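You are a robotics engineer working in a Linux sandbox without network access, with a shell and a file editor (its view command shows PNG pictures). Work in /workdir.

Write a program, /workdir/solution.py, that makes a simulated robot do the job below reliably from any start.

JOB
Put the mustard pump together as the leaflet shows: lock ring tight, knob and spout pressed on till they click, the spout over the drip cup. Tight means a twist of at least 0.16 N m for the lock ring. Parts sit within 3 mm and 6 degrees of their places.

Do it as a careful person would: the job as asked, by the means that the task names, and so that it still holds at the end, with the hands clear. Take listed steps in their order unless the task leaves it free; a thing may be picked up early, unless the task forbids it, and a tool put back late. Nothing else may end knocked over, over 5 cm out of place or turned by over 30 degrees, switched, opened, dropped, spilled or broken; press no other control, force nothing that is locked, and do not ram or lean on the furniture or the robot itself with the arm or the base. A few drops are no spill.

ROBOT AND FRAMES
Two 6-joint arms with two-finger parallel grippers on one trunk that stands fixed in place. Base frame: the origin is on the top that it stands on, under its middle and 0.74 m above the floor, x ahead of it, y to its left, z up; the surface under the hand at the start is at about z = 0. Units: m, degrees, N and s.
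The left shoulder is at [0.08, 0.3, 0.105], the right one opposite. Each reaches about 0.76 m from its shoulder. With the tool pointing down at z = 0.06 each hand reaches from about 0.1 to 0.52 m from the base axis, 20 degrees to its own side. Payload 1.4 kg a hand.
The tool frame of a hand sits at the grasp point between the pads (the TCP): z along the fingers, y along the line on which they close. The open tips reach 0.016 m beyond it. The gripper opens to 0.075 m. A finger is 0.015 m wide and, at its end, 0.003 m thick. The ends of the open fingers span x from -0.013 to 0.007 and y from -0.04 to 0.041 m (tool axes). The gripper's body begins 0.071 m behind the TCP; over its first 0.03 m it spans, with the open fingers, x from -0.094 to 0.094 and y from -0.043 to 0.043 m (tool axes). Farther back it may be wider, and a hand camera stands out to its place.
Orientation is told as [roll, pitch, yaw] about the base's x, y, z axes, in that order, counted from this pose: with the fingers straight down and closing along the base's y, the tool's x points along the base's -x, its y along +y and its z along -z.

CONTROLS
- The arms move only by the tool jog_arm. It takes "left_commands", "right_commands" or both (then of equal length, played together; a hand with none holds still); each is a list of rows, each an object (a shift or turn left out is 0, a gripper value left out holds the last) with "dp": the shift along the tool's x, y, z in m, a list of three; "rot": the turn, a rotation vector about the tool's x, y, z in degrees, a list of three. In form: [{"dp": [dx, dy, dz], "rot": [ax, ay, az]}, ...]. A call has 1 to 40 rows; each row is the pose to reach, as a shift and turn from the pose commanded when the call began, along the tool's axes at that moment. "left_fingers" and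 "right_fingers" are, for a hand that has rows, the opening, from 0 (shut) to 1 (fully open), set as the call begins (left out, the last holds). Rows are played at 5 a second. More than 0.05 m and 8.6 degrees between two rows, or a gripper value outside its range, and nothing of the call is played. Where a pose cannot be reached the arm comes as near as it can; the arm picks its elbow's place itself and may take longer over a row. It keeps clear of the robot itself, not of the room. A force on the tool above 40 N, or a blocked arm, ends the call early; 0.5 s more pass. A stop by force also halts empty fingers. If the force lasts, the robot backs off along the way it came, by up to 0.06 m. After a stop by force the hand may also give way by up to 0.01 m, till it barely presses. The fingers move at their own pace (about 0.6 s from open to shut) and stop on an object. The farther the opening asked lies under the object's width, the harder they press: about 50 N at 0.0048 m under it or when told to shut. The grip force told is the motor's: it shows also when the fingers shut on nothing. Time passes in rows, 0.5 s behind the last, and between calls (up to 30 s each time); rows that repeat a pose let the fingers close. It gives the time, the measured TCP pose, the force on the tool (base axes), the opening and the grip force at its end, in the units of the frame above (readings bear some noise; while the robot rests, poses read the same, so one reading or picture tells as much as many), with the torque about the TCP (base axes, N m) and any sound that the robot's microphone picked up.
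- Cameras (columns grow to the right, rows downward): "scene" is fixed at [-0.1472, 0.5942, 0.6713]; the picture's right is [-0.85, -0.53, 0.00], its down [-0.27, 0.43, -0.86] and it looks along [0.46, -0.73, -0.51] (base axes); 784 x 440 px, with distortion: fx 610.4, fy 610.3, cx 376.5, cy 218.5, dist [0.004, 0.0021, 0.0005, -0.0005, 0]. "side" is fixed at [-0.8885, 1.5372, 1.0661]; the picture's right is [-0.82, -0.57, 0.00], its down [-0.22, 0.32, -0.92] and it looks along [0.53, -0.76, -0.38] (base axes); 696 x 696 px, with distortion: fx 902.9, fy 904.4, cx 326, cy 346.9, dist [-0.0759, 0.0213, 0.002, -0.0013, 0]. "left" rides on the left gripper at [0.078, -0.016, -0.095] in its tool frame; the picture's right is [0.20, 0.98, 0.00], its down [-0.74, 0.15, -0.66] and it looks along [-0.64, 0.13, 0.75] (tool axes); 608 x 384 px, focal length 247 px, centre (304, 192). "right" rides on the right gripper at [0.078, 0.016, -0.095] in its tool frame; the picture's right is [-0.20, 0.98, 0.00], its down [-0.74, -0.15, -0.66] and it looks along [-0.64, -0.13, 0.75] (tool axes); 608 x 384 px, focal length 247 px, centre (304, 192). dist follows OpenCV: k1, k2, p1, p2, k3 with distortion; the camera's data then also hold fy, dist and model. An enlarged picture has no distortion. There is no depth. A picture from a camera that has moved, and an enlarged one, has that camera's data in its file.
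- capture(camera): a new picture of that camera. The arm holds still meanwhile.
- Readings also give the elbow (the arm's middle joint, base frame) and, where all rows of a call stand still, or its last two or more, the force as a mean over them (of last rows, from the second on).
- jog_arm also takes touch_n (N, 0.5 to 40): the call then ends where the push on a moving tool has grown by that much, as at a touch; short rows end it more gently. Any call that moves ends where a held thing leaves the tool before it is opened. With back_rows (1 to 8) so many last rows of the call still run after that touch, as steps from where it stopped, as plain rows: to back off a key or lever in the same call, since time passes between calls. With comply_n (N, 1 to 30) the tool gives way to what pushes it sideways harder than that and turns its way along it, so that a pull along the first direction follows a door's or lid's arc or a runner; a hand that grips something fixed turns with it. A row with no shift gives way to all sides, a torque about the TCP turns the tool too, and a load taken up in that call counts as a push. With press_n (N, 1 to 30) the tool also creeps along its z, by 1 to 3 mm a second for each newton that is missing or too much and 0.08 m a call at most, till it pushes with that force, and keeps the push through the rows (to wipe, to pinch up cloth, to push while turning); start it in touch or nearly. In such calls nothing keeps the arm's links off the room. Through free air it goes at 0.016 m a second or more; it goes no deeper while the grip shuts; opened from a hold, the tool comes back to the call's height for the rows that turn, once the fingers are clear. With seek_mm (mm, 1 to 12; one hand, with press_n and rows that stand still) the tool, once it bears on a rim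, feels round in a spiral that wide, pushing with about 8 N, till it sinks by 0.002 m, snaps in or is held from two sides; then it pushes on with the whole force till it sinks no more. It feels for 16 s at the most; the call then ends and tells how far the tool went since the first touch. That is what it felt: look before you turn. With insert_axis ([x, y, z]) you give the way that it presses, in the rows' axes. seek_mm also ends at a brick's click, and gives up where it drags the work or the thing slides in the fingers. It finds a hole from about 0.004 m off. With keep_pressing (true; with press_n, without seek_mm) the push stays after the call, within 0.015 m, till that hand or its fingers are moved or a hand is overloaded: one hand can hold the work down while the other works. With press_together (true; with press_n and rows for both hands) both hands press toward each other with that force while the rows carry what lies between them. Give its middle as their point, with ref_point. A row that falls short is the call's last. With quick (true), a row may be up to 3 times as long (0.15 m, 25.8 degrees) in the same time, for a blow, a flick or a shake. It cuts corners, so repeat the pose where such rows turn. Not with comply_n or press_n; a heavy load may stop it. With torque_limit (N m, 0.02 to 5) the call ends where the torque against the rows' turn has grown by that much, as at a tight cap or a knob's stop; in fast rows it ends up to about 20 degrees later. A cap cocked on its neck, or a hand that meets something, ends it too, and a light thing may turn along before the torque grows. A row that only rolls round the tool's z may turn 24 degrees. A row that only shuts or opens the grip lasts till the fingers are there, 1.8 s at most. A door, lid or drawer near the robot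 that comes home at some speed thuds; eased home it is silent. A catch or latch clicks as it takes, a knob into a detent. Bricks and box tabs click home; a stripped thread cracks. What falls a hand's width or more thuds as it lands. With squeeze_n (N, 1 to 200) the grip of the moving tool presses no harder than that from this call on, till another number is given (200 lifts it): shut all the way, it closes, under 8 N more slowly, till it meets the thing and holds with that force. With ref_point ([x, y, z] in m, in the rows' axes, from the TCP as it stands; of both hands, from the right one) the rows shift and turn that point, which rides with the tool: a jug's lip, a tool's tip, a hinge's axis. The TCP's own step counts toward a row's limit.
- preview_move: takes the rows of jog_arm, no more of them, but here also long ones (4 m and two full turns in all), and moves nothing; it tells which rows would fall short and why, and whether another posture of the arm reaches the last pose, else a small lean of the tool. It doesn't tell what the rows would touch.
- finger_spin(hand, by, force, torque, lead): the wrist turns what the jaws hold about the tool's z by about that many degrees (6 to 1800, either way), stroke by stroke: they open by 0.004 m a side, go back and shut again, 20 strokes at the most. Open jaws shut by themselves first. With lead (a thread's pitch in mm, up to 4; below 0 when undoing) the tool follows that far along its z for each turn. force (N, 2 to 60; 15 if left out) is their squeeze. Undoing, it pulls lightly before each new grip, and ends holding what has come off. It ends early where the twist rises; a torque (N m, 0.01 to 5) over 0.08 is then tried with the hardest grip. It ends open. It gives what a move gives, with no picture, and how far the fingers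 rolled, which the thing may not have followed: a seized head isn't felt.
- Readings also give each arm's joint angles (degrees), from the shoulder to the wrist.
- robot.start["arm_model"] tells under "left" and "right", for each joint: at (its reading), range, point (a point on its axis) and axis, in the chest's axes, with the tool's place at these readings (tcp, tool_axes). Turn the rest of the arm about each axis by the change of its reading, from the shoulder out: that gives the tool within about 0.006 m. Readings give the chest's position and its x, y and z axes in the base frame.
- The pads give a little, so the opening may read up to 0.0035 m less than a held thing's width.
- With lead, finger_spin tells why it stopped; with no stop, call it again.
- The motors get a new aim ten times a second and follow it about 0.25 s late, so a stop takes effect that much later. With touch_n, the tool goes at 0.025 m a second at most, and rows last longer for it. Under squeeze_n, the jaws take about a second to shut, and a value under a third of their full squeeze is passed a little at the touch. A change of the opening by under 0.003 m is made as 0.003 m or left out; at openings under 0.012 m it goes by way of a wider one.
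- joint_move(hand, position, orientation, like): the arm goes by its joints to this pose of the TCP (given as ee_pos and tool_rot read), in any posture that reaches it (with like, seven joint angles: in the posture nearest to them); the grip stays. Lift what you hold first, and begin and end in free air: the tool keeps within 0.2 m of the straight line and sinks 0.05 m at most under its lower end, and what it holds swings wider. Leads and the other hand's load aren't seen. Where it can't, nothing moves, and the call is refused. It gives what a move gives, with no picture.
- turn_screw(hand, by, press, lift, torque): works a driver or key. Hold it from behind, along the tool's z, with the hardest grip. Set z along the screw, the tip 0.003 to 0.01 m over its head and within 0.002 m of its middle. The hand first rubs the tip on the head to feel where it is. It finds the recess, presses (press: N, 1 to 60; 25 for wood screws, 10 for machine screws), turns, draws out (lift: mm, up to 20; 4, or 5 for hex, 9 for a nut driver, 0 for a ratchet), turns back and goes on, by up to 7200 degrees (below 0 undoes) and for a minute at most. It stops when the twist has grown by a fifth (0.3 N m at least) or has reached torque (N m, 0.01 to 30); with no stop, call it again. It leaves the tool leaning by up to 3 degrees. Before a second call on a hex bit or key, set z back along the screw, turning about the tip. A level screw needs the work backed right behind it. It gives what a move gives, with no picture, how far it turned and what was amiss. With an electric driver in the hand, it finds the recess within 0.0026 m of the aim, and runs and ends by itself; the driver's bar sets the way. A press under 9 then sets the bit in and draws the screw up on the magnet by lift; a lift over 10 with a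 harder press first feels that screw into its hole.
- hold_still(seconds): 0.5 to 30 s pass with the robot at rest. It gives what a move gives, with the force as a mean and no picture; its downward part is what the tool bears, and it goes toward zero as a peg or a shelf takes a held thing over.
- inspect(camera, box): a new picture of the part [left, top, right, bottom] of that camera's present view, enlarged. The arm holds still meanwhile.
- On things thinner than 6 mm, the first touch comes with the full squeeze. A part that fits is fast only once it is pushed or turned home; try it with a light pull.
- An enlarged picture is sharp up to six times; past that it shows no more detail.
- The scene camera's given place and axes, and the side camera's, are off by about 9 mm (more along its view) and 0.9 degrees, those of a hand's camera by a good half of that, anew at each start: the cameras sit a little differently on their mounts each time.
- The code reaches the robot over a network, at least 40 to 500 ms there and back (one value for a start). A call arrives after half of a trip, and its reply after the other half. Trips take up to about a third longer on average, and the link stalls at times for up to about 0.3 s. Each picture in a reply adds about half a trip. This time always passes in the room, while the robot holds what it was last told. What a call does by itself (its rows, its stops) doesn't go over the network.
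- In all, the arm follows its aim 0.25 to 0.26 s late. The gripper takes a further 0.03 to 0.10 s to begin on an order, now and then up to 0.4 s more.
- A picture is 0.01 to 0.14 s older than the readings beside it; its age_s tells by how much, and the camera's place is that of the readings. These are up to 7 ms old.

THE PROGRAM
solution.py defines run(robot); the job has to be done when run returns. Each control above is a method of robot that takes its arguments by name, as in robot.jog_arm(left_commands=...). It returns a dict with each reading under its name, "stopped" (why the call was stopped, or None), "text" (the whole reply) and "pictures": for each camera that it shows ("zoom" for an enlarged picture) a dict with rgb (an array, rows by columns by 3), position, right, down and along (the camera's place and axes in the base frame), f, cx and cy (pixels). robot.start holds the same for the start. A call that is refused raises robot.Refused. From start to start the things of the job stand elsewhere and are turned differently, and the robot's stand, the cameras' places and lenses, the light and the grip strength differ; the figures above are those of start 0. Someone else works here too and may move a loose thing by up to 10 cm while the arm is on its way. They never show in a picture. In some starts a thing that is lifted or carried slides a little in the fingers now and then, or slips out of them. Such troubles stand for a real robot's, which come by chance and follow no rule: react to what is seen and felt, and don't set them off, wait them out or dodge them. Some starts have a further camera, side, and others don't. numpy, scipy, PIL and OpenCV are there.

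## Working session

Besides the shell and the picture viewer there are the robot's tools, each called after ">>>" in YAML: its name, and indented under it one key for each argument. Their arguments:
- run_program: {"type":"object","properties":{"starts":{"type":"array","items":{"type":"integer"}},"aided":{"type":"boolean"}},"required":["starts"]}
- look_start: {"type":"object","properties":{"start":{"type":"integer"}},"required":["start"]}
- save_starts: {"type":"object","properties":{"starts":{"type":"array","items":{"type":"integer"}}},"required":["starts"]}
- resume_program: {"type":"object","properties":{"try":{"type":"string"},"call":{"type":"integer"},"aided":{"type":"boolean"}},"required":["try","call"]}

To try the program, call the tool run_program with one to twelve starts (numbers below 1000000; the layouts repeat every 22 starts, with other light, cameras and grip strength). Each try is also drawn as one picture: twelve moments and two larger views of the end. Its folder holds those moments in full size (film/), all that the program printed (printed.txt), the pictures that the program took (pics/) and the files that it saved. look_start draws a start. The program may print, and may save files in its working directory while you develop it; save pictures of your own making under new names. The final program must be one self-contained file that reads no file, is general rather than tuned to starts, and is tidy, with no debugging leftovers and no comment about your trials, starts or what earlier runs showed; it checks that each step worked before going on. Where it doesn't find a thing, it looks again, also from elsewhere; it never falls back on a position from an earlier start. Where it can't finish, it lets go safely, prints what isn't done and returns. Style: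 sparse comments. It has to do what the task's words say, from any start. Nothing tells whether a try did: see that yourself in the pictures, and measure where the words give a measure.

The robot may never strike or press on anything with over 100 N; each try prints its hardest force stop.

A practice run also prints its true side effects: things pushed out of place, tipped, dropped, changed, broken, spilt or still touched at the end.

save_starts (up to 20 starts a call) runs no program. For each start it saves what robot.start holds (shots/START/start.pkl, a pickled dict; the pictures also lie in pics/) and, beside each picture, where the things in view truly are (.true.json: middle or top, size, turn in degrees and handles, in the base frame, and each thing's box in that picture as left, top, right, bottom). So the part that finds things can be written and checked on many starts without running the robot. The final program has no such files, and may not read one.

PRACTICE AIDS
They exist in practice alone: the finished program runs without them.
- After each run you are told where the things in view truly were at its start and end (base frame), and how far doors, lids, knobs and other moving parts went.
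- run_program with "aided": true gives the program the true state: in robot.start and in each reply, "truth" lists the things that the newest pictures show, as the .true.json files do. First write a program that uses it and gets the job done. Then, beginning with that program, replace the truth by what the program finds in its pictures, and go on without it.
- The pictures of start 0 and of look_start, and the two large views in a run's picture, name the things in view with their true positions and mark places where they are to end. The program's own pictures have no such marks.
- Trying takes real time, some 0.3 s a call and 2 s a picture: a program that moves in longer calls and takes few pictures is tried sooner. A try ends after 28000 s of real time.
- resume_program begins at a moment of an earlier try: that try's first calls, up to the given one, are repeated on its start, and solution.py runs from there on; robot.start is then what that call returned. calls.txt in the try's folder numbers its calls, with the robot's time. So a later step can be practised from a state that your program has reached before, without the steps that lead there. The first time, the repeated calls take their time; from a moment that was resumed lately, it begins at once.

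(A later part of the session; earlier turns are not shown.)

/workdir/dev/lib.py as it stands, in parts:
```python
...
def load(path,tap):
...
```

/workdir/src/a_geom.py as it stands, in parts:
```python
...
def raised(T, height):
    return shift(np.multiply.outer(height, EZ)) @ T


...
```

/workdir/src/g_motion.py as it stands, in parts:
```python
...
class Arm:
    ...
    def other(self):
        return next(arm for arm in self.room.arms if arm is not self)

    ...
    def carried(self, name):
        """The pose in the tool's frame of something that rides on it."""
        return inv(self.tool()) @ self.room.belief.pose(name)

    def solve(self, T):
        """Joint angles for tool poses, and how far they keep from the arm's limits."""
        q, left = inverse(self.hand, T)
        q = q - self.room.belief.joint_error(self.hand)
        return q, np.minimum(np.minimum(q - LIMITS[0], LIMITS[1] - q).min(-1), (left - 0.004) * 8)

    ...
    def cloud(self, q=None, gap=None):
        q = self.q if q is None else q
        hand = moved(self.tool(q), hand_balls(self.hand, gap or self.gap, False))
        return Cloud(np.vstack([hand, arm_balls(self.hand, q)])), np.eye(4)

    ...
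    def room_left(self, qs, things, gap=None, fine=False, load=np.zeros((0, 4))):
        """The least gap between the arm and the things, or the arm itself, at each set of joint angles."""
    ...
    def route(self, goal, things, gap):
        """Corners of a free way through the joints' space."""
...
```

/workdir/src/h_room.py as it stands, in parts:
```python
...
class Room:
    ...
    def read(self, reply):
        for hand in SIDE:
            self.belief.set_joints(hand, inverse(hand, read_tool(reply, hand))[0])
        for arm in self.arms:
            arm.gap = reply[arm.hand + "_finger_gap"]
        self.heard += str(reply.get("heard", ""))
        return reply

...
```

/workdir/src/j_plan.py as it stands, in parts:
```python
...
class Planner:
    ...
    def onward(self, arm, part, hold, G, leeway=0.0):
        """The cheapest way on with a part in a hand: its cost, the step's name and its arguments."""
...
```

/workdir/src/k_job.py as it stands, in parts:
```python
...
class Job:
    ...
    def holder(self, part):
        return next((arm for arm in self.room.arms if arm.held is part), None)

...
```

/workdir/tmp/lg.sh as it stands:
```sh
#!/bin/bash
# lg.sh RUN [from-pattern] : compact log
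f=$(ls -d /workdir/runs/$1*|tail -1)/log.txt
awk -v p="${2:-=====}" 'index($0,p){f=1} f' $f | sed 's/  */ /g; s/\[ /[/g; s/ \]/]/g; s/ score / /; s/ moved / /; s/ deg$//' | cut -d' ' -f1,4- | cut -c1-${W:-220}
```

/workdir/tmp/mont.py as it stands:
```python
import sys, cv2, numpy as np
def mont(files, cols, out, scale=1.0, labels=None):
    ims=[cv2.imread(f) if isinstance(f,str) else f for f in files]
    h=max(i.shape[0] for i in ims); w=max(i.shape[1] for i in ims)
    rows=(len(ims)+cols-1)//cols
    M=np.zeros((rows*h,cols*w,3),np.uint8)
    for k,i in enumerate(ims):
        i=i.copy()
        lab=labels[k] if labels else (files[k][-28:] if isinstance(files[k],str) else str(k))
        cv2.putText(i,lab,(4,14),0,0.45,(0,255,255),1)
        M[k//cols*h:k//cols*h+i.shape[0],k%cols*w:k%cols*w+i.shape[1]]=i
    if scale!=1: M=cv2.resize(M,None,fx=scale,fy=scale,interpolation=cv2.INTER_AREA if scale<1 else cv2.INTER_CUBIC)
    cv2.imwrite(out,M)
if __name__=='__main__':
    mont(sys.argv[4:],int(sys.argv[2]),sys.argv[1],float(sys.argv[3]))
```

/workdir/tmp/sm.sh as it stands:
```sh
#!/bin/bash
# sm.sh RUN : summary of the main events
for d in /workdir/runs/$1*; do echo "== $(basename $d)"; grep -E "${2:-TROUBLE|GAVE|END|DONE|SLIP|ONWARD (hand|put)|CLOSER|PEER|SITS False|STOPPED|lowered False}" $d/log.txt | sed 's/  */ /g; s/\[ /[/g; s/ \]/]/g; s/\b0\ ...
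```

>>> run_program:
  starts: [7,17]
  aided: true

```text
start 7: the program ran to its end; ended at 1246 s after 551 calls; force stops 0; side effects: none; picture: runs/033_start7/film.png
truly, at the start (base frame, m): drip cup middle [0.477, -0.441, 0.028], turned -61.0 degrees; pump lid middle [0.463, 0.118, 0.029], turned -19.0 degrees; pump barrel middle [0.305, 0.049, 0.076], turned 117.0 degrees; valve ball middle [0.29, -0.27, 0.03], turned 90.0 degrees; pump spring middle [0.39, -0.03, 0.057], turned -90.0 degrees; pump plunger middle [0.505, -0.177, 0.052], turned -90.0 degrees; lock ring middle [0.254, -0.335, 0.024], turned -7.0 degrees; pump knob middle [0.37, -0.41, 0.028], turned -90.0 degrees; pump spout middle [0.494, -0.33, 0.021], turned -16.0 degrees; red napkin middle [0.481, 0.326, 0.018], its own corners [[0.499, 0.319, 0.008], [0.533, 0.245, 0.01], [0.459, 0.211, 0.001], [0.379, 0.428, 0.001]], 33% lying open; mustard well middle [0.34, -0.155, 0.077], turned -90.0 degrees; clothes peg middle [0.26, 0.295, 0.006], turned -90.0 degrees; blue drying board middle [0.375, -0.155, 0.019], turned -90.0 degrees; blue peg tin middle [0.27, 0.39, 0.015], turned -90.0 degrees; pump leaflet middle [0.659, -0.151, 0.133], turned -90.0 degrees; green fry carton middle [0.37, 0.59, 0.012], turned -90.0 degrees
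truly, at the end (base frame, m): drip cup middle [0.271, -0.154, 0.04], turned 10.0 degrees; pump lid middle [0.375, -0.155, 0.151], turned -89.0 degrees; pump barrel middle [0.393, -0.154, 0.112], turned 88.0 degrees; valve ball middle [0.393, -0.154, 0.061], turned 157.0 degrees; pump spring middle [0.394, -0.154, 0.104], turned -78.0 degrees; pump plunger middle [0.393, -0.154, 0.189], turned -139.0 degrees; lock ring middle [0.393, -0.155, 0.169], turned 21.0 degrees; pump knob middle [0.393, -0.154, 0.233], turned -39.0 degrees; pump spout middle [0.303, -0.155, 0.19], turned -91.0 degrees; green fry carton middle [0.37, 0.59, 0.012], turned -90.0 degrees; yellow t-shirt middle [0.341, -0.632, 0.032], its own corners (two of the hem, then the upper outer ends) [[0.345, -0.711, 0.001], [0.337, -0.639, 0.001], [0.439, -0.583, 0.001], [0.264, -0.687, 0.001]], the middle of its top edge [0.363, -0.548, 0.005], 21% lying open; red fry carton middle [0.21, 0.59, 0.012], turned -90.0 degrees; blue peg tin middle [0.27, 0.39, 0.015], turned -90.0 degrees; red napkin middle [0.481, 0.326, 0.018], its own corners [[0.499, 0.319, 0.008], [0.533, 0.245, 0.01], [0.459, 0.211, 0.001], [0.379, 0.428, 0.001]], 33% lying open; clothes peg middle [0.26, 0.295, 0.006], turned -90.0 degrees
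truly, parts that move: pizza box lid flap turns from 90 (shut) to 0 (open) degrees: 0 at the start, 0 to 0 on the way, 0 at the end; pizza box left lid wing turns from 90 (shut) to 0 (open) degrees: 0 at the start, 0 to 0 on the way, 0 at the end; pizza box lid turns from 90 (shut) to 0 (open) degrees: 0 at the start, 0 to 0 on the way, 0 at the end
left []

start 17: the program crashed; ended at 599 s after 196 calls; force stops 0; side effects: none; picture: runs/033_start17/film.png
truly, at the start (base frame, m): drip cup middle [0.511, -0.218, 0.028], turned -55.0 degrees; pump lid middle [0.48, 0.145, 0.026], turned 91.0 degrees; pump barrel middle [0.161, 0.091, 0.018], turned 69.0 degrees; valve ball middle [0.29, -0.27, 0.03], turned 90.0 degrees; pump spring middle [0.39, -0.03, 0.057], turned -90.0 degrees; pump plunger middle [0.565, -0.101, 0.035], turned -128.0 degrees; lock ring middle [0.323, -0.484, 0.012], turned 34.0 degrees; pump knob middle [0.483, -0.36, 0.028], turned -63.0 degrees; pump spout middle [0.41, -0.277, 0.021], turned 26.0 degrees; red napkin middle [0.481, 0.326, 0.018], its own corners [[0.499, 0.319, 0.008], [0.533, 0.245, 0.01], [0.459, 0.211, 0.001], [0.379, 0.428, 0.001]], 33% lying open; mustard well middle [0.34, -0.155, 0.077], turned -90.0 degrees; clothes peg middle [0.26, 0.295, 0.006], turned -90.0 degrees; blue drying board middle [0.375, -0.155, 0.019], turned -90.0 degrees; blue peg tin middle [0.27, 0.39, 0.015], turned -90.0 degrees; pump leaflet middle [0.664, -0.188, 0.133], turned -89.0 degrees; green fry carton middle [0.37, 0.59, 0.012], turned -90.0 degrees
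truly, at the end (base frame, m): drip cup middle [0.269, -0.155, 0.04], turned -175.0 degrees; pump lid middle [0.374, -0.155, 0.151], turned -90.0 degrees; pump barrel middle [0.161, 0.091, 0.018], turned 69.0 degrees; valve ball middle [0.29, -0.27, 0.03], turned 90.0 degrees; pump spring middle [0.39, -0.03, 0.057], turned -90.0 degrees; pump plunger middle [0.565, -0.101, 0.035], turned -128.0 degrees; lock ring middle [0.323, -0.484, 0.012], turned 34.0 degrees; pump knob middle [0.483, -0.36, 0.028], turned -63.0 degrees; pump spout middle [0.41, -0.277, 0.021], turned 26.0 degrees; yellow t-shirt middle [0.341, -0.632, 0.032], its own corners (two of the hem, then the upper outer ends) [[0.345, -0.711, 0.001], [0.337, -0.639, 0.001], [0.439, -0.583, 0.001], [0.264, -0.687, 0.001]], the middle of its top edge [0.363, -0.548, 0.005], 21% lying open; green fry carton middle [0.37, 0.59, 0.012], turned -90.0 degrees; pizza box lid flap middle [0.285, 0.675, 0.002], turned to 0.0 degrees (shut 90.0, open 0.0); red fry carton middle [0.21, 0.59, 0.012], turned -90.0 degrees; pizza box left lid wing middle [0.393, 0.785, 0.002], turned to 0.0 degrees (shut 90.0, open 0.0); blue peg tin middle [0.27, 0.39, 0.015], turned -90.0 degrees; pizza box lid middle [0.285, 0.788, 0.002], turned to 0.0 degrees (shut 90.0, open 0.0)
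truly, parts that move: pizza box lid flap turns from 90 (shut) to 0 (open) degrees: 0 at the start, 0 to 0 on the way, 0 at the end; pizza box left lid wing turns from 90 (shut) to 0 (open) degrees: 0 at the start, 0 to 0 on the way, 0 at the end; pizza box lid turns from 90 (shut) to 0 (open) degrees: 0 at the start, 0 to 0 on the way, 0 at the end
Traceback (most recent call last):
  File "solution.py", line 2, in run
    def run(robot): devrun(robot)
                    ~~~~~~^^^^^^^
  File "<string>", line 121, in devrun
  File "<string>", line 87, in f
  File "/workdir/src/k_job.py", line 341, in fit
    self.recover(part, trouble)
    ~~~~~~~~~~~~^^^^^^^^^^^^^^^
  File "<string>", line 87, in f
  File "/workdir/src/k_job.py", line 334, in recover
    self.find_again(part)
    ~~~~~~~~~~~~~~~^^^^^^
  File "/workdir/src/k_job.py", line 327, in find_again
    self.finder.search([part])
    ~~~~~~~~~~~~~~~~~~^^^^^^^^
  File "<string>", line 87, in f
  File "/workdir/src/i_find.py", line 235, in search
    pics = room.look_round(cells, pics, room.arms)
  File "/workdir/src/h_room.py", line 300, in look_round
    return pics + [scene] * self.register(scene)
                  ~~~~~~~~^~~~~~~~~~~~~~~~~~~~~~
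TypeError: can't multiply sequence by non-int of type 'numpy.bool'
```

```bash
cd /workdir; tmp/sm.sh 033; sed -n '/^class Finder/,$p' src/i_find.py
```

```text
== 033_start17
#39 CLOSER lid True
#48 CLOSER barrel True
#64 TROUBLE NoWay no free way for the right arm truth [.509, -.218, .07] yaw -55.0 tilt 1 well [.34, -.155] -90.0
#85 DONE drip cup [-105.4 .0 11.7] yaw -119.9 lean .6 truth [.269, -.155, .04] yaw -175.0 tilt 0 well [.34, -.155] -90.0
#97 ONWARD put_down 4.9
#111 TROUBLE Failed the lid is not where it was truth [.362, .068, .029] yaw -9.0 tilt 0 well [.34, -.155] -90.0
#158 DONE lid [-.0 -.6 120.9] yaw -.1 lean .3 truth [.374, -.155, .151] yaw -90.0 tilt 0 well [.34, -.155] -90.0
#174 TROUBLE Failed the hand does not get to the barrel truth [.161, .091, .018] yaw 69.0 tilt 87 well [.34, -.155] -90.0
#195 t599 c146
== 033_start7
#41 CLOSER drip cup True
#52 SLIP [-1.24 .54 -.74]
#52 TROUBLE NoWay no free way for the right arm truth [.477, -.44, .071] yaw -61.0 tilt 0 well [.34, -.155] -90.0
#55 TROUBLE NoWay no free way for the right arm truth [.478, -.441, .081] yaw -61.0 tilt 0 well [.34, -.155] -90.0
#58 ONWARD put_down 4.7
#79 TROUBLE NoWay no free way for the right arm truth [.45, -.417, .07] yaw -40.0 tilt 1 well [.34, -.155] -90.0
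#99 DONE drip cup [-104.4 .5 11.8] yaw 69.9 lean .4 truth [.271, -.155, .04] yaw 10.0 tilt 0 well [.34, -.155] -90.0
#137 DONE lid [.3 -.4 121.6] yaw -.3 lean .4 truth [.375, -.155, .151] yaw -90.0 tilt 0 well [.34, -.155] -90.0
#185 DONE barrel [18.8 -.3 35.7] yaw -29.8 lean .1 truth [.393, -.155, .112] yaw 88.0 tilt 0 well [.34, -.155] -90.0
#200 TROUBLE Failed the grip missed the ball truth [.29, -.27, .03] yaw 90.0 tilt 0 well [.34, -.155] -90.0
#224 TROUBLE Failed the grip missed the ball truth [.29, -.27, .03] yaw 90.0 tilt 0 well [.34, -.155] -90.0
#263 PEER ball False
#263 DONE ball [18.7 -.1 41.8] yaw -.0 lean .0 truth [.393, -.155, .061] yaw 150.0 tilt 4 well [.34, -.155] -90.0
#300 PEER spring False
#300 DONE spring [18.6 -.2 46.7] yaw .0 lean .0 truth [.394, -.154, .104] yaw -78.0 tilt 0 well [.34, -.155] -90.0
#334 DONE plunger [19.0 .8 136.5] yaw -49.9 lean .2 truth [.394, -.154, .189] yaw -139.0 tilt 0 well [.34, -.155] -90.0
#434 STOPPED stopped in row 22 (right hand): the torque grew by the amount asked; the commanded pose is now the measured one
#444 DONE lock ring [18.8 .6 146.1] yaw -.0 lean .3 truth [.393, -.154, .169] yaw 20.0 tilt 0 well [.34, -.155] -90.0
#481 DONE knob [19.1 .9 204.9] yaw 49.9 lean .0 truth [.393, -.154, .233] yaw -40.0 tilt 0 well [.34, -.155] -90.0
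#499 ONWARD hand_over 8.3
#545 DONE spout [-41.3 -.5 139.1] yaw -1.2 lean .8 truth [.303, -.155, .19] yaw -91.0 tilt 0 well [.34, -.155] -90.0
#551 END []
#551 t1246 c186
class Finder:
    def __init__(self, room):
        self.room = room

    def guesses(self, volume, part, floors):
        """The tilts and poses at which a part matches the volume best."""
        step, found = 1 + (part is LID), []
        xy = grid(*(volume.lo[k] + CELL * np.arange(0, volume.size[k], step) for k in (0, 1)), 0)
        for floor in floors:
            k = int((floor - volume.lo[2]) / CELL)
            low = volume.share[template(part, 0)[1].min(), :, :, k + 1:k + 6].max(2)
            near = xy[maximum_filter(low, 7 + 16 * (part in (PLUNGER, SPOUT, KNOB, BARREL)))[::step, ::step].ravel() > 0.5]
            for tilt in TILTS_AT_REST[part]:
                X, stuff, expected = template(part, tilt)
                for yaw in [0] if part.round and tilt % 180 == 0 else np.arange(0, 360, 12):
                    T, places = raised(turn(EZ, yaw * DEG) @ rest(part, tilt), floor), near
                    for k in (slice(0, 4), slice(4, 16)):
                        places = places[volume.at(places[:, None] + apply(T, X[k]), stuff[k]).mean(1) > 0.35]
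                    score = volume.match(part, tilt, shift(places) @ T) - 0.04 * (tilt != 0)
                    found += [(score[k], tilt, shift(places[k]) @ T) for k in np.argsort(-score)[:15]]
        kept = []
        for score, tilt, T in sorted(found, key=lambda f: -f[0])[:2500]:
            same = np.array([K for t, K in kept if t == tilt]).reshape(-1, 4, 4)
            close = length((same - T) @ np.r_[part.shape.centre, 1]) < 0.04
            if len(same) < 8 and close.sum() < 1 + 2 * (part is PLUNGER and tilt > 0) and (apart(part, same, T) > 0.02).all():
                kept.append((tilt, T))
        if part is LID:
            kept += [(tilt, T @ turn(EZ, np.pi)) for tilt, T in kept]
        return kept

    def rate(self, volume, part, tilt, Ts):
        """The match, less what speaks against a pose: floating, sinking in, or an odd tilt."""
        supports = [(TABLE, np.eye(4))] + self.room.solids(part)
        gap = clearance(supports, moved(Ts, part.balls), 0.02)
        odd = 0.05 * (tilt != 0 and part is not SPOUT) + 0.1 * (lean(Ts) > 135 * DEG) * (part is not KNOB)
        return volume.match(part, tilt, Ts) - 0.3 * ramp(np.abs(gap), 2 * MM, 0.015) - odd

    def refine(self, volume, part, tilt, T):
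        for size in (1, 1, 0.6, 0.3):
            root = np.linalg.cholesky(doubt_at_rest(part, tilt, T, 2.5 * size, 6 * size))
            Ts = T @ twist(np.vstack([np.zeros(6), self.room.rng.normal(size=(100, 6)) @ root.T]))
            best = Ts[np.argsort(-self.rate(volume, part, tilt, Ts))[:6]]
            T = best[0] @ twist(untwist(inv(best[0]) @ best).mean(0))
        return self.rate(volume, part, tilt, T[None])[0], tilt, T

    def confirm(self, part, tilt, T, pics):
        """Fits a part's outline in the pictures that show it best."""
        screens, X = self.room.screens(part), apply(T, part.balls[::-3, :3])
        worth = [pic.sees(X, screens).mean() ** 2 * (pic.f / length(pic.T[:3, 3] - X[0])) ** 0.5 for pic in pics]
        best = [pics[k] for k in np.argsort(worth)[::-1][:5] if worth[k] > 0]
        return fit_pose(part.shape, T, best, doubt_at_rest(part, tilt, T, 2.5, 5), screens, slack=1.2 * MM)

    def candidates(self, volume, part, pics):
        """Rated fits of a part, the best first."""
        if part in HOLDERS:
            T = self.room.pose("board") @ shift(HOLDERS[part] * MM)
            fit = max((self.confirm(part, 0, T @ spin, pics) for spin in SPINS[::9]), key=Fit.merit)
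            if fit.merit() > 0.4 and volume.at(apply(fit.T, template(part, 0)[0][:80]), template(part, 0)[1][0]).mean() > 0.4:
                return [(1 + fit.merit(), 0, fit)]
        guesses = sorted((self.refine(volume, part, *guess) for guess in self.guesses(volume, part, (0, 0.012))), key=lambda g: -g[0])
        fits = [(tilt, self.confirm(part, tilt, T, pics)) for score, tilt, T in guesses[:12] if score > guesses[0][0] - 0.25]
        return sorted(((self.rate(volume, part, tilt, fit.T[None])[0] + fit.merit(), tilt, fit) for tilt, fit in fits), key=lambda c: -c[0])

    def volume(self, pics, lo, hi):
        room, (leaflet, at) = self.room, self.room.leaflet
        B = room.pose("board")
        volume = Volume(room.placed(pics), lo, hi, room.screens("board"), (B @ at)[0, 3])
        for shape, T in room.solids() + [(leaflet, B @ at @ shift([0.004, 0, 0]))]:
            volume.clear(shape, T)
        return volume

    def accept(self, part, tilt, fit):
        self.room.belief.put(part, "board", fit.T, doubt_at_rest(part, tilt, fit.T, 2, 3))

    def look_closer(self, part, spot):
        """Looks for a part round a spot, in enlarged pictures from three sides. Tells whether it is there."""
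        room, pics, size = self.room, [], max(part.shape.radius, 0.05)
        arm = room.arms[int(spot[1] < 0)]
        points = spot + np.vstack([grid((-size, size), (-size, size), z) for z in (-0.02, max(spot[2], 0.04))])
        for _ in range(3):
            room.post(arm, points, beside=[pic.T[:3, 3] for pic in pics], without=[part], height=(35, 80))
            if room.register(room.picture(arm.camera)):
                pics.append(room.picture(arm.camera, points))
        reach = np.array([size + 0.045, size + 0.045, 0])
        found = self.candidates(self.volume(pics, spot * [1, 1, 0] - reach, spot * [1, 1, 0] + reach + 0.15 * EZ), part, pics)
        if len(pics) > 1 and found and found[0][0] > 0.95:
            self.accept(part, *found[0][1:])
        return part in room.belief

    def find(self, parts, pics):
        """Finds parts in the pictures, and looks closer where they leave a doubt."""
        room, doubts = self.room, {}
        volume = self.volume(pics, *(REGION + room.pose("board")[:3, 3] * [1, 1, 0]))
        for part in sorted(parts, key=list(TILTS_AT_REST).index):
            (score, tilt, fit), *others = self.candidates(volume, part, pics) or [(0, 0, None)]
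            if score > 0.95:
                self.accept(part, tilt, fit)
                volume.clear(part.shape, fit.T)
            if score < 1.15 or any(s > score - 0.06 and apart(part, f.T, fit.T) > 6 * MM for s, t, f in others):
                doubts[part] = [apply(fit.T, part.shape.centre[None])[0]] if score > 0.85 else []
        balls = moved(inv(room.pose("board")), volume.cloths())
        if KNOB in room.belief and not room.cloths and (np.abs(balls[:, 1]) > 0.36).any():
            room.cloths = [(Cloud(balls[np.abs(balls[:, 1]) > 0.36]), np.eye(4))]
        for part, spots in doubts.items():
            room.forget(part)
            any(self.look_closer(part, spot) for spot in spots + list(volume.leads(part)[:3]))

    def search(self, parts, pics=()):
        """Finds parts: in the pictures given or round their last place, and then everywhere from new sides."""
        room, pics = self.room, list(pics)
        near = [room.pose(part)[:3, 3] * [1, 1, 0] + NEIGHBOURHOOD for part in parts if part in room.belief]
        room.wary = True
        for part in parts:
            room.forget(part)
        for cells in ([None] if pics else near) + [apply(room.pose("board"), WORKTOP)] * 2:
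            if cells is not None:
                pics = room.look_round(cells, pics, room.arms)
            self.find([part for part in parts if part not in room.belief], pics)
            if all(part in room.belief for part in parts):
                room.wary = False
                return
        raise Lost("not found: " + ", ".join(part.name for part in parts if part not in room.belief))

    def find_well(self):
        """Finds the well, with what is on it, after it was moved."""
        room = self.room
        pics = room.look_round(room.pose("well")[:3, 3] + NEIGHBOURHOOD, [], [arm for arm in room.arms if not arm.held])
        offsets = room.rng.uniform(-1, 1, (6000, 6)) * [0.11, 0.11, 0, 0, 0, 0.5]
        jar = np.vstack([grid(np.linspace(-0.06, 0.06, 4), np.linspace(-0.05, 0.05, 4), z) for z in (0.03, 0.07, 0.12)])
        Ts = room.pose("well") @ twist(offsets)
        yellow = sum(likeness(pic.colour(pic.rgb_at(pic.project(apply(Ts, jar))[0], 1)), "yellow").mean(1) for pic in room.placed(pics))
        fit = max((fit_pose(WELL, T, pics, spread((8, 8, 0.3), (0.1, 0.1, 8)), FIXTURES[1:], slack=MM)
                   for T in Ts[np.argsort(-yellow)[:12]]), key=Fit.merit)
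        if fit.merit() < 0.4:
            raise Lost("not found: well")
        room.belief.put("well", "board", fit.T, spread((2, 2, 0.1), (0.03, 0.03, 1.5)))
```

```bash
cd /workdir; sed -i 's/return pics + \[scene\] \* self.register(scene)/return pics + [scene] if self.register(scene) else pics/' src/h_room.py; ls runs/033_start17/*.pkl runs/033_start7/*.pkl | xargs -n1 basename | tr '\n' ' '; W=200 tmp/lg.sh 033_start17 | awk '{n=substr($1,2)+0} n>=50 && n<=72';  W=200 tmp/lg.sh 033_start7 | awk '{n=substr($1,2)+0} n>=186 && n<=240'
```

```text
s_dripcup.pkl s_found.pkl s_held140.pkl s_held63.pkl s_held97.pkl s_lid.pkl s_ball.pkl s_barrel.pkl s_dripcup.pkl s_found.pkl s_held114.pkl s_held153.pkl s_held249.pkl s_held282.pkl s_held312.pkl s_held345.pkl s_held456.pkl s_held499.pkl s_held52.pkl s_held79.pkl s_knob.pkl s_lid.pkl s_lockring.pkl s_plunger.pkl s_spout.pkl s_spring.pkl #53 obs r:well 0.81/100 2.6 | r:board 0.65/109 0.4 | r:well 0.80/100 0.2 | r:p cup 0.86/176 0.8 | WIDEN | s:p cup 0.84/105 31.5
#53 settle r [-2.68 0.56 -10.31]
#56 obs r:p cup 0.68/181 0.7
#56 settle r [-1.11 0.28 -2.88]
#59 obs r:p cup 0.76/182 0.6
#59 settle r [-0.75 0.13 -1.19]
#61 obs r:p cup 0.80/182 0.4
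#61 grip r 40.3 16.0
#62 glide r z 87.8 [-0.44 -0.15 -3.05] F [0.5, 0.0, -0.9] T [0.03, -0.02, -0.01]
#63 obs r:p cup 0.81/147 0.7
#63 SAVED s_held63
#63 ONWARD place 1.9
#64 travel l [-40 15 65 60 90 0] [1.05 -2.45 -0.22]
#64 TROUBLE NoWay no free way for the right arm truth [0.509, -0.218, 0.07] yaw -55.0 tilt 1 well [0.34, -0.155] -90.0
#67 glide r z 95.7 [-0.59 0.09 0.4] F [-2.1, 0.3, -1.1] T [0.01, 0.0, -0.03]
#67 ONWARD place 3.4
#69 travel r [53 -3 121 65 104 -86] [-1.99 -0.91 -0.66]
#70 travel l [26 36 79 78 27 -55] [-0.43 3.86 0.09]
#186 travel r [13 -35 140 45 98 8] [3.77 3.7 3.36]
#190 obs r:well 0.47/252 1.5 | r:board 0.78/170 0.9 | r:well 0.52/230 0.4 | r:ball 0.91/88 1.2
#190 settle r [-1.58 0.29 -2.01]
#193 obs r:ball 0.93/80 1.6
#193 settle r [-1.15 -0.68 -2.23]
#196 obs r:ball 0.98/81 0.8
#196 settle r [-0.42 -0.92 -0.71]
#198 obs r:ball 0.98/78 0.7
#198 settle r [-0.63 -0.21 -0.24]
#200 obs r:ball 0.98/78 0.5
#200 grip r 15.9 15.9
#200 TROUBLE Failed the grip missed the ball truth [0.29, -0.27, 0.03] yaw 90.0 tilt 0 well [0.34, -0.155] -90.0
#204 grip r 24.9 0.0
#205 glide r z 82.4 [0.47 0.99 0.19] F [-1.5, -1.2, -1.6] T [0.01, -0.03, 0.03]
#206 travel l [-40 15 65 60 90 0] [2.21 3.24 -3.41]
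#208 travel r [-34 -16 99 78 71 62] [-1.49 1.38 0.77]
#210 obs r:well 0.99!/16 2.5 | r:board 0.82/177 3.6 | r:well 0.99!/16 0.8
#210 travel r [-12 -12 96 78 63 58] [0.52 -1.65 0.76]
#212 obs r:well 0.71/183 1.9 | r:board 0.78/195 0.3 | r:well 0.70/188 0.1
#212 travel r [-39 -26 113 75 59 100] [0.26 0.97 -0.32]
#214 obs r:well 0.64/277 2.7 | r:board 0.83/285 1.0 | r:well 0.67/260 0.3
#214 travel r [-40 15 65 60 90 0] [-0.66 1.87 1.81]
#215 obs s:well 0.71/270 0.1 | s:board 0.78/453 0.2 | s:well 0.71/270 0.1
#215 FOUND [('ball', [290, -267, 30], 0)]
#215 GRASP ball right 0 tilt 30 [289.6 -266.5 22.7] yaw -179.9 lean 0.0
#216 travel r [-7 -25 134 53 67 -57] [0.59 -0.43 -0.62]
#220 obs r:well 0.68/213 2.9 | r:board 0.65/271 0.6 | r:well 0.67/222 0.2 | r:ball 0.93/78 1.3
#220 settle r [-1.81 -0.97 -1.73]
#222 obs r:ball 0.94/79 1.8
#222 settle r [-0.4 -0.1 0.05]
#224 obs r:ball 0.81/78 1.3
#224 grip r 15.8 16.8
#224 TROUBLE Failed the grip missed the ball truth [0.29, -0.27, 0.03] yaw 90.0 tilt 0 well [0.34, -0.155] -90.0
#228 grip r 24.8 0.1
#229 glide r z 81.9 [-1.28 1.74 -0.36] F [-0.7, -0.2, -1.0] T [0.02, 0.0, 0.0]
#231 travel r [-16 -20 101 76 83 91] [0.89 -0.97 -1.84]
#233 obs r:well 0.57/192 3.3 | r:board 0.77/195 1.0 | r:well 0.57/184 0.1
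#233 travel r [34 -29 111 75 129 -53] [-0.62 0.56 0.49]
#235 obs r:well 0.87/131 1.4 | r:board 0.76/210 0.4 | r:well 0.87/131 0.2
#235 travel r [19 2 92 75 119 -106] [-1.22 0.28 1.23]
#237 obs r:well 0.80/131 3.7 | r:board 0.80/164 2.9 | r:well 0.74/137 0.2
#237 travel r [-40 15 65 60 90 0] [-1.06 2.16 2.65]
#238 obs s:well 0.72/271 0.1 | s:board 0.77/453 0.2 | s:well 0.72/271 0.1
#238 FOUND [('ball', [290, -266, 30], 0)]
#238 GRASP ball right 0 tilt 30 [289.7 -266.4 22.8] yaw 90.1 lean 0.0
#239 travel r [24 -26 135 52 116 48] [0.46 -0.99 -1.57]
```

```bash
cd /workdir; W=260 tmp/lg.sh 033_start17 "#" | head -24; W=200 tmp/lg.sh 033_start7 | awk '{n=substr($1,2)+0} n>=240 && n<=250'; python3 tmp/mont.py tmp/m.jpg 3 0.9 runs/033_start17/o053_s* runs/033_start7/o19[68]_r_ball* runs/033_start7/o223_r_ball*  runs/033_start7/o24[5-9]_r_ball*
```

```text
#5 obs s:well 0.99/102 106.8 | WIDEN | s:board 0.70/500 35.6 | WIDEN | s:well 0.98/102 34.7
#5 travel l [59 -7 91 51 88 101] [1.39 2.44 -3.78]
#7 obs l:well 0.66/457 22.6 | l:board 0.62/311 6.7 | l:well 0.60/458 0.6
#7 travel l [29 -22 99 82 60 1] [-1.19 -0.29 1.13]
#9 obs l:well 0.66/401 10.8 | l:board 0.65/320 1.9 | l:well 0.62/441 0.9
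#9 travel l [73 26 46 63 96 88] [-1.36 1.18 6.31]
#11 obs l:well 0.69/376 6.3 | l:board 0.67/362 3.1 | l:well 0.67/377 0.3
#11 travel l [19 26 53 83 57 106] [-1. -0.11 0.26]
#13 obs l:well 0.58/264 10.1 | l:board 0.70/234 1.0 | l:well 0.64/329 0.5
#13 travel l [-24 -25 93 83 66 -96] [3.09 -0.94 -1.04]
#16 obs l:well 0.71/96 15.0 | l:board 0.68/241 1.1 | l:well 0.73/108 1.4
#16 travel l [-40 15 65 60 90 0] [-1.97 -4.06 -1.59]
#18 travel r [-22 3 93 56 51 107] [1.59 -2.43 -4.26]
#20 obs r:well 0.58/347 12.5 | r:board 0.73/174 5.1 | r:well 0.57/348 1.0
#20 travel r [-19 -25 100 84 99 -61] [-0.55 -0.08 2.17]
#22 obs r:well 0.75/287 3.5 | r:board 0.63/325 0.6 | r:well 0.75/287 0.4
#22 travel r [0 -29 104 84 77 -110] [-0.9 -0.11 1.53]
#25 obs r:well 0.66/407 4.0 | r:board 0.64/247 2.1 | r:well 0.65/410 0.4
#25 travel r [-29 -18 97 82 76 93] [-0.25 0.57 -2.99]
#27 obs r:well 0.67/163 2.2 | r:board 0.86/162 1.2 | r:well 0.66/163 0.1
#27 travel r [44 -27 107 75 85 5] [-0.22 -0.43 0.04]
#30 obs r:well 0.61/423 2.3 | r:board 0.58/331 1.0 | r:well 0.60/423 0.3
#30 travel r [-40 15 65 60 90 0] [1.52 0.68 2.58]
#31 travel l [25 20 63 81 94 47] [0.23 0.94 -0.57]
#243 obs r:well 0.71/111 1.9 | r:board 0.73/146 0.6 | r:well 0.65/95 0.1 | r:ball 0.95/83 1.1
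#243 settle r [1.21 -0.08 0.56]
#245 obs r:ball 0.98/81 1.3
#245 settle r [0.66 -0.71 -0.15]
#247 obs r:ball 0.98/80 0.8
#247 grip r 15.3 15.8
#248 glide r z 83.6 [-0.01 -0.15 -1.53] F [1.1, -0.7, -1.1] T [0.04, 0.01, 0.03]
#249 obs r:ball 0.98/34 2.9
#249 SAVED s_held249
#249 ONWARD place 1.5
#250 travel r [24 5 79 66 89 -8] [-0.06 -2.16 2.27][ WARN:0@0.008] global loadsave.cpp:275 findDecoder imread_('runs/033_start17/o053_s*'): can't open/read file: check file path/integrity
[ WARN:0@0.008] global loadsave.cpp:275 findDecoder imread_('runs/033_start7/o19[68]_r_ball*'): can't open/read file: check file path/integrity
Traceback (most recent call last):
  File "/workdir/tmp/mont.py", line 15, in <module>
    mont(sys.argv[4:],int(sys.argv[2]),sys.argv[1],float(sys.argv[3]))
    ~~~~^^^^^^^^^^^^^^^^^^^^^^^^^^^^^^^^^^^^^^^^^^^^^^^^^^^^^^^^^^^^^^
  File "/workdir/tmp/mont.py", line 4, in mont
    h=max(i.shape[0] for i in ims); w=max(i.shape[1] for i in ims)
  File "/workdir/tmp/mont.py", line 4, in <genexpr>
    h=max(i.shape[0] for i in ims); w=max(i.shape[1] for i in ims)
          ^^^^^^^
AttributeError: 'NoneType' object has no attribute 'shape'
```

View /workdir/tmp/m.jpg

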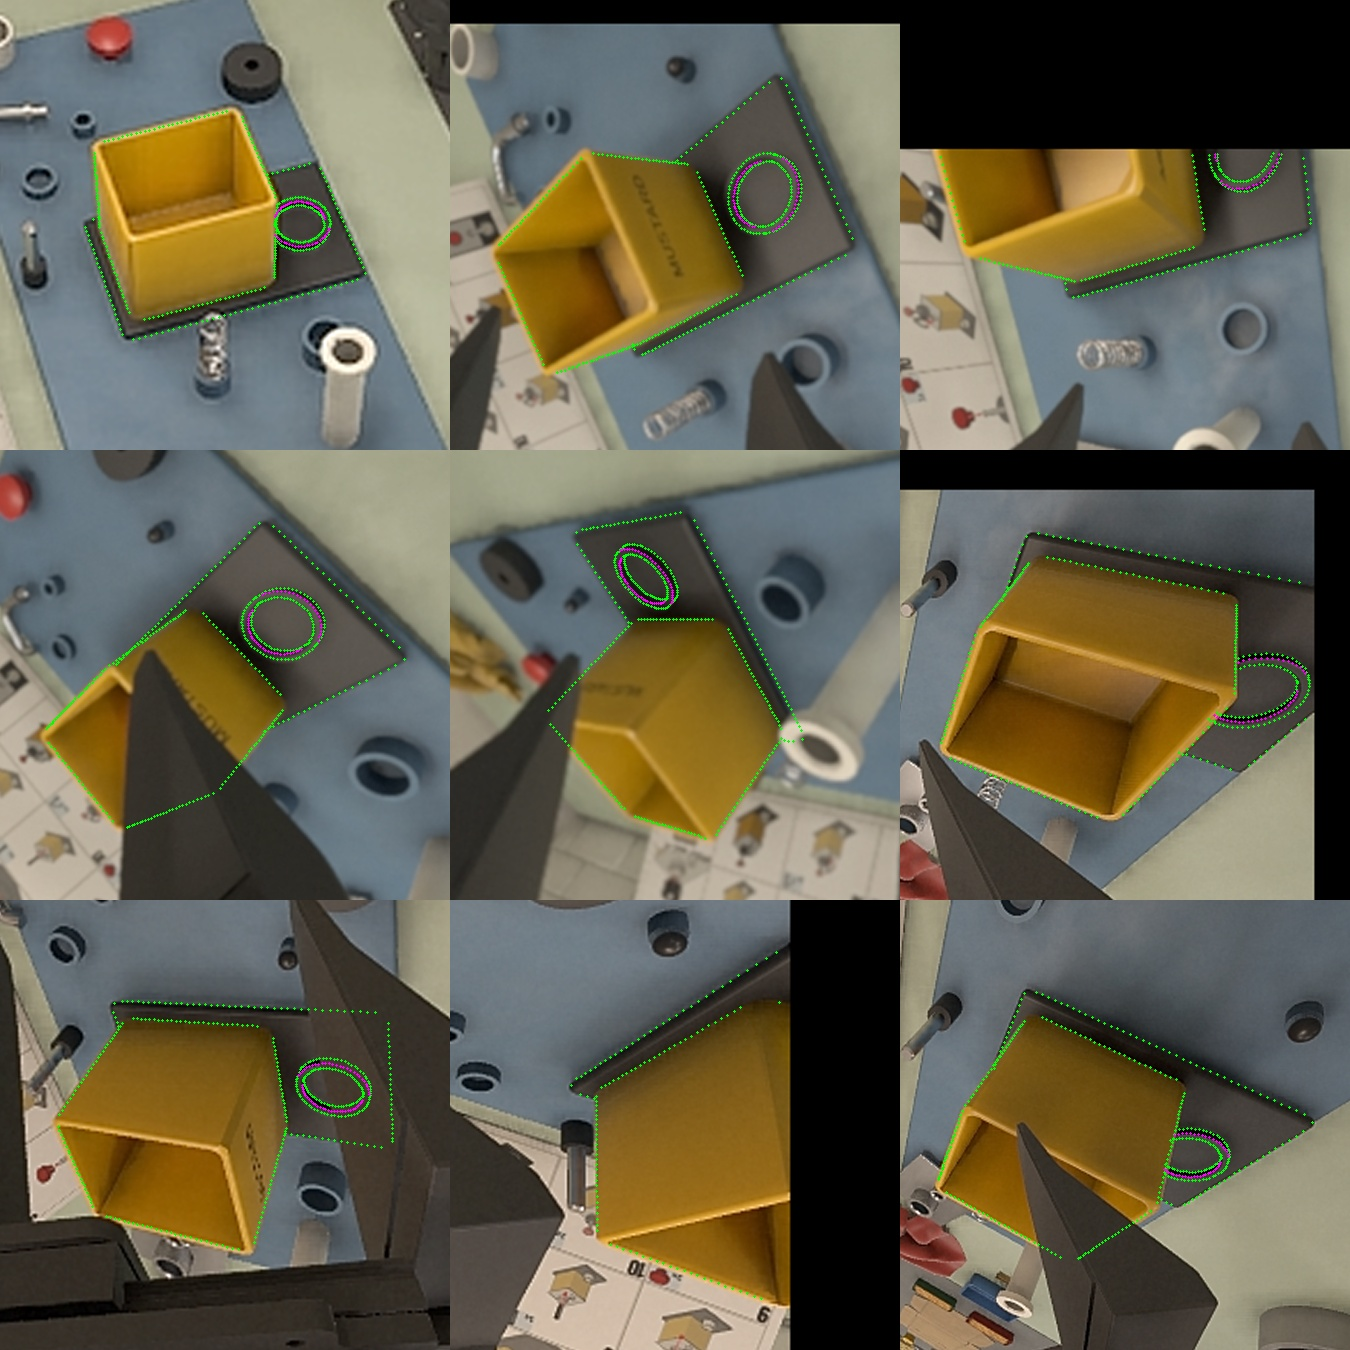

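```bash
cd /workdir; ls runs/033_start7 | grep ball | tr '\n' ' '; ls runs/033_start17 | grep cup | tr '\n' ' '; rm tmp/m.jpg; python3 tmp/mont.py tmp/m.jpg 3 0.8 runs/033_start17/pics/005_zoom.png $(ls runs/033_start17/o05*_s_*|head -1) $(ls runs/033_start7/o19*_r_ball*|tail -1) $(ls runs/033_start7/o22*_r_ball*|tail -1)  $(ls runs/033_start7/o24*_r_ball*|tail -2)
```

```text
o188_r_ball.jpg o191_r_ball.jpg o194_r_ball.jpg o197_r_ball.jpg o199_r_ball.jpg o218_r_ball.jpg o221_r_ball.jpg o223_r_ball.jpg o241_r_ball.jpg o244_r_ball.jpg o246_r_ball.jpg o249_r_ball.jpg o254_l_ball.jpg o254_r_ball.jpg o258_l_ball.jpg o258_r_ball.jpg s_ball.pkl o051_r_dripcup.jpg o052_s_dripcup.jpg o054_r_dripcup.jpg o057_r_dripcup.jpg o060_r_dripcup.jpg o063_r_dripcup.jpg o073_l_dripcup.jpg o073_r_dripcup.jpg o073_s_dripcup.jpg o077_l_dripcup.jpg o077_r_dripcup.jpg o085_l_dripcup.jpg o085_r_dripcup.jpg o085_s_dripcup.jpg s_dripcup.pkl 
```

View /workdir/tmp/m.jpg

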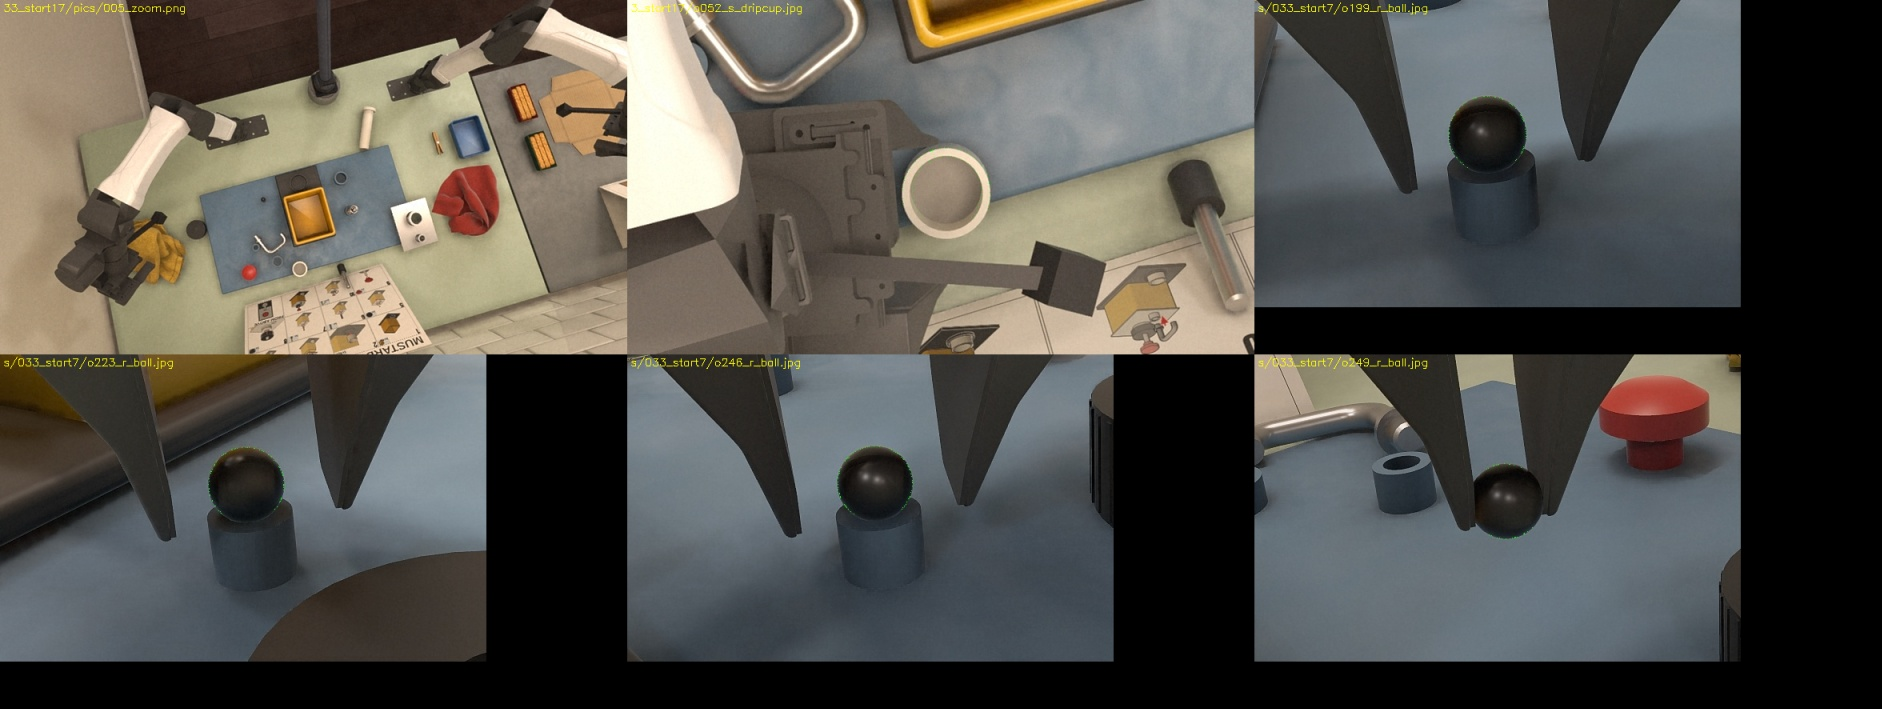

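```bash
cd /workdir; cat > tmp/r1.py <<'E'
exec(open('/workdir/dev/lib.py').read())
for f in ('runs/033_start17/s_held63.pkl','runs/033_start7/s_held52.pkl','runs/033_start7/s_held79.pkl'):
    tap=type('T',(),{})(); job=load(f,tap); room=job.room; arm=job.holder(CUP); part=CUP
    c,name,spin,drop=job.plan.onward(arm,part,arm.hold,inv(arm.carried(part)),1.5*MM)
    hover = max(part.entry, drop) + 0.006
    tool = lambda height: raised(job.plan.goal(part), height) @ spin @ inv(arm.carried(part))
    goal=arm.solve(tool(hover+.02))[0]
    things=room.things(part)+[arm.other.cloud()]
    print(np.round(arm.q/DEG),np.round(goal/DEG),'wary',room.wary,arm.room_left(np.array([arm.q,goal]),things,load=arm.load())*1e3)
    for s,T in things:
        g=arm.room_left(np.array([arm.q,goal]),[(s,T)],load=arm.load())*1e3
        if g.min()<20: print('  ',[k for k,v in globals().items() if v is s][:1] or [p.name for p in PARTS if p.shape is s],g)
    t=time.time(); print([ (lambda r: None if r is None else len(r))(arm.route(goal,things,arm.gap)) for _ in range(8)],time.time()-t)
E
python3 tmp/r1.py; cat src/d_hand.py | sed -n 1,70p
```

```text
[ -1.  38.  67.  73.  75. 101.] [ 53.  -3. 121.  65. 104. -86.] wary False [23.4 14.8]
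   ['WELL'] [23.4 14.8]
[None, None, 3, 3, None, None, 3, None] 219.8242588043213
[-15.   9. 114.  13. 103.   8.] [ 40. -41. 151.  20.  99.   3.] wary False [40.   19.09]
   ['WELL'] [40.   19.09]
[None, None, None, None, None, 4, None, None] 122.1582179069519
[-15.   1. 122.  12.  96.   1.] [ 39. -37. 147.  25.  98.   4.] wary False [40.   18.39]
   ['WELL'] [40.   18.39]
[None, 2, 3, None, 3, None, 3, None] 89.274827003479


def finger_thickness(z):
    return np.interp(z, [-70, -48, -13, 16], [24, 21, 6.4, 2.5])


def finger_back(z):
    return np.interp(z, [-70, -62, -52, -30, 13, 16], [-95, -95, -65, -44, -10, -7])


def make_finger(side):
    s = Shape()
    for lo, hi in ((-13, 16), (-48, -13), (-70, -48)):
        s.block("other", [(x, side * y, z) for z in (lo, hi) for x in (6.5, finger_back(z))
                          for y in (0, finger_thickness(z))])
    return s.done()


def make_open_fingers():
    """The lines of the open fingers that a hand's camera sees against the room."""
    s = Shape()
    corners = np.array([(4.7, 0, 15.8), (6.2, 1.85, 14), (6.6, 6.4, -13), (7, 20.7, -48), (-7, -0.5, 14.2), (-43.7, 1, -30)])
    for side in (1, -1):
        V = (corners + [0, 37.5, 0]) * [1, side, 1]
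        for a, b, outward, n in ((1, 2, side * EY, 14), (2, 3, side * EY, 16), (4, 5, -EX, 20), (0, 1, EZ, 3),
                                 (0, 4, unit(EZ - side * EY), 5)):
            s.wire("black", np.linspace(V[a], V[b], n + 1), outward=outward, half_arc=np.pi / 2)
    return s.done()


def finger_points():
    """Points on one finger: x, y from its pad, z, and the room that each should keep."""
    out = []
    for z in (16, 12, 7, 1, -6, -14, -23, -33, -44, -55, -66):
        for x in np.linspace(6, finger_back(z), int((6 - finger_back(z)) / (6 + (16 - z) * 0.16)) + 2):
            out += [(x, y, z, 0.3 + (16 - z) * 0.05) for y in (0, finger_thickness(z))]
    return np.array(out) * MM


FINGERS = {side: make_finger(side) for side in (1, -1)}
OPEN_FINGERS, FINGER_POINTS = make_open_fingers(), finger_points()
PALM = slab((-95, -46, -92), (7, 46, -66))
BODY_BALLS = np.array(
    [(x, y, -79, 18) for x in (-84, -58, -32, -6) for y in (-33, -11, 11, 33)]
    + [(-82, 0, -102, 22)] + [(-44, 0, z, 38) for z in (-110, -140, -170)]
    + [(x, 0, -119 + 0.1 * x, 14) for x in (0, 20, 40, 60)] + [(85, 0, -105, 24)], float) * MM
ROUGH_FINGER = np.array([(0, 1, 9, 10), (-7, 3, -6, 15), (-4, 7, -28, 15), (-27, 5, -26, 15), (-8, 10, -52, 20),
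                         (-36, 10, -50, 20), (-62, 10, -62, 18)], float) * MM
BASE = Shape().box("other", (-50, -100, 0), (50, 100, 15), edges=False).tube("other", 55, 0, 140, ends="").done()
MAST = Shape().tube("other", 52, 0, 70, ends="").tube("other", 35, 0, 700, axis=(-0.3, 0, 1), ends="").done()
FIXTURES = [(TABLE, np.eye(4)), (MAST, np.eye(4)), (BASE, shift([0.06, 0.3, 0])), (BASE, shift([0.06, -0.3, 0]))]


def finger_balls(gap, fine=True):
    one = (FINGER_POINTS if fine else ROUGH_FINGER) + [0, gap / 2, 0, 0]
    return np.vstack([one, one * [1, -1, 1, 1]])


def hand_balls(hand, gap, fine=True):
    body = BODY_BALLS.copy()
    body[-5:, 1] = -SIDE[hand] * np.linspace(0.004, 0.017, 5)
    return np.vstack([finger_balls(gap, fine), body])


def arm_balls(hand, q):
    shoulder, elbow, pitch, yaw, tool = links(hand, q)
    return np.concatenate([
        moved(shoulder, np.array([[0, 0, 0.14, 0.05], [0, 0, 0.2, 0.055], [0, 0, 0.26, 0.06]])),
        moved(elbow, np.array([[x, 0, 0.06, r] for x, r in ((0.03, 0.06), (0.09, 0.05), (0.15, 0.045), (0.2, 0.045))])),
        moved(pitch, np.array([[0, 0, 0, 0.052], [0.05, 0, -0.074, 0.045], [0.075, 0, -0.074, 0.045]]))], -2)
```

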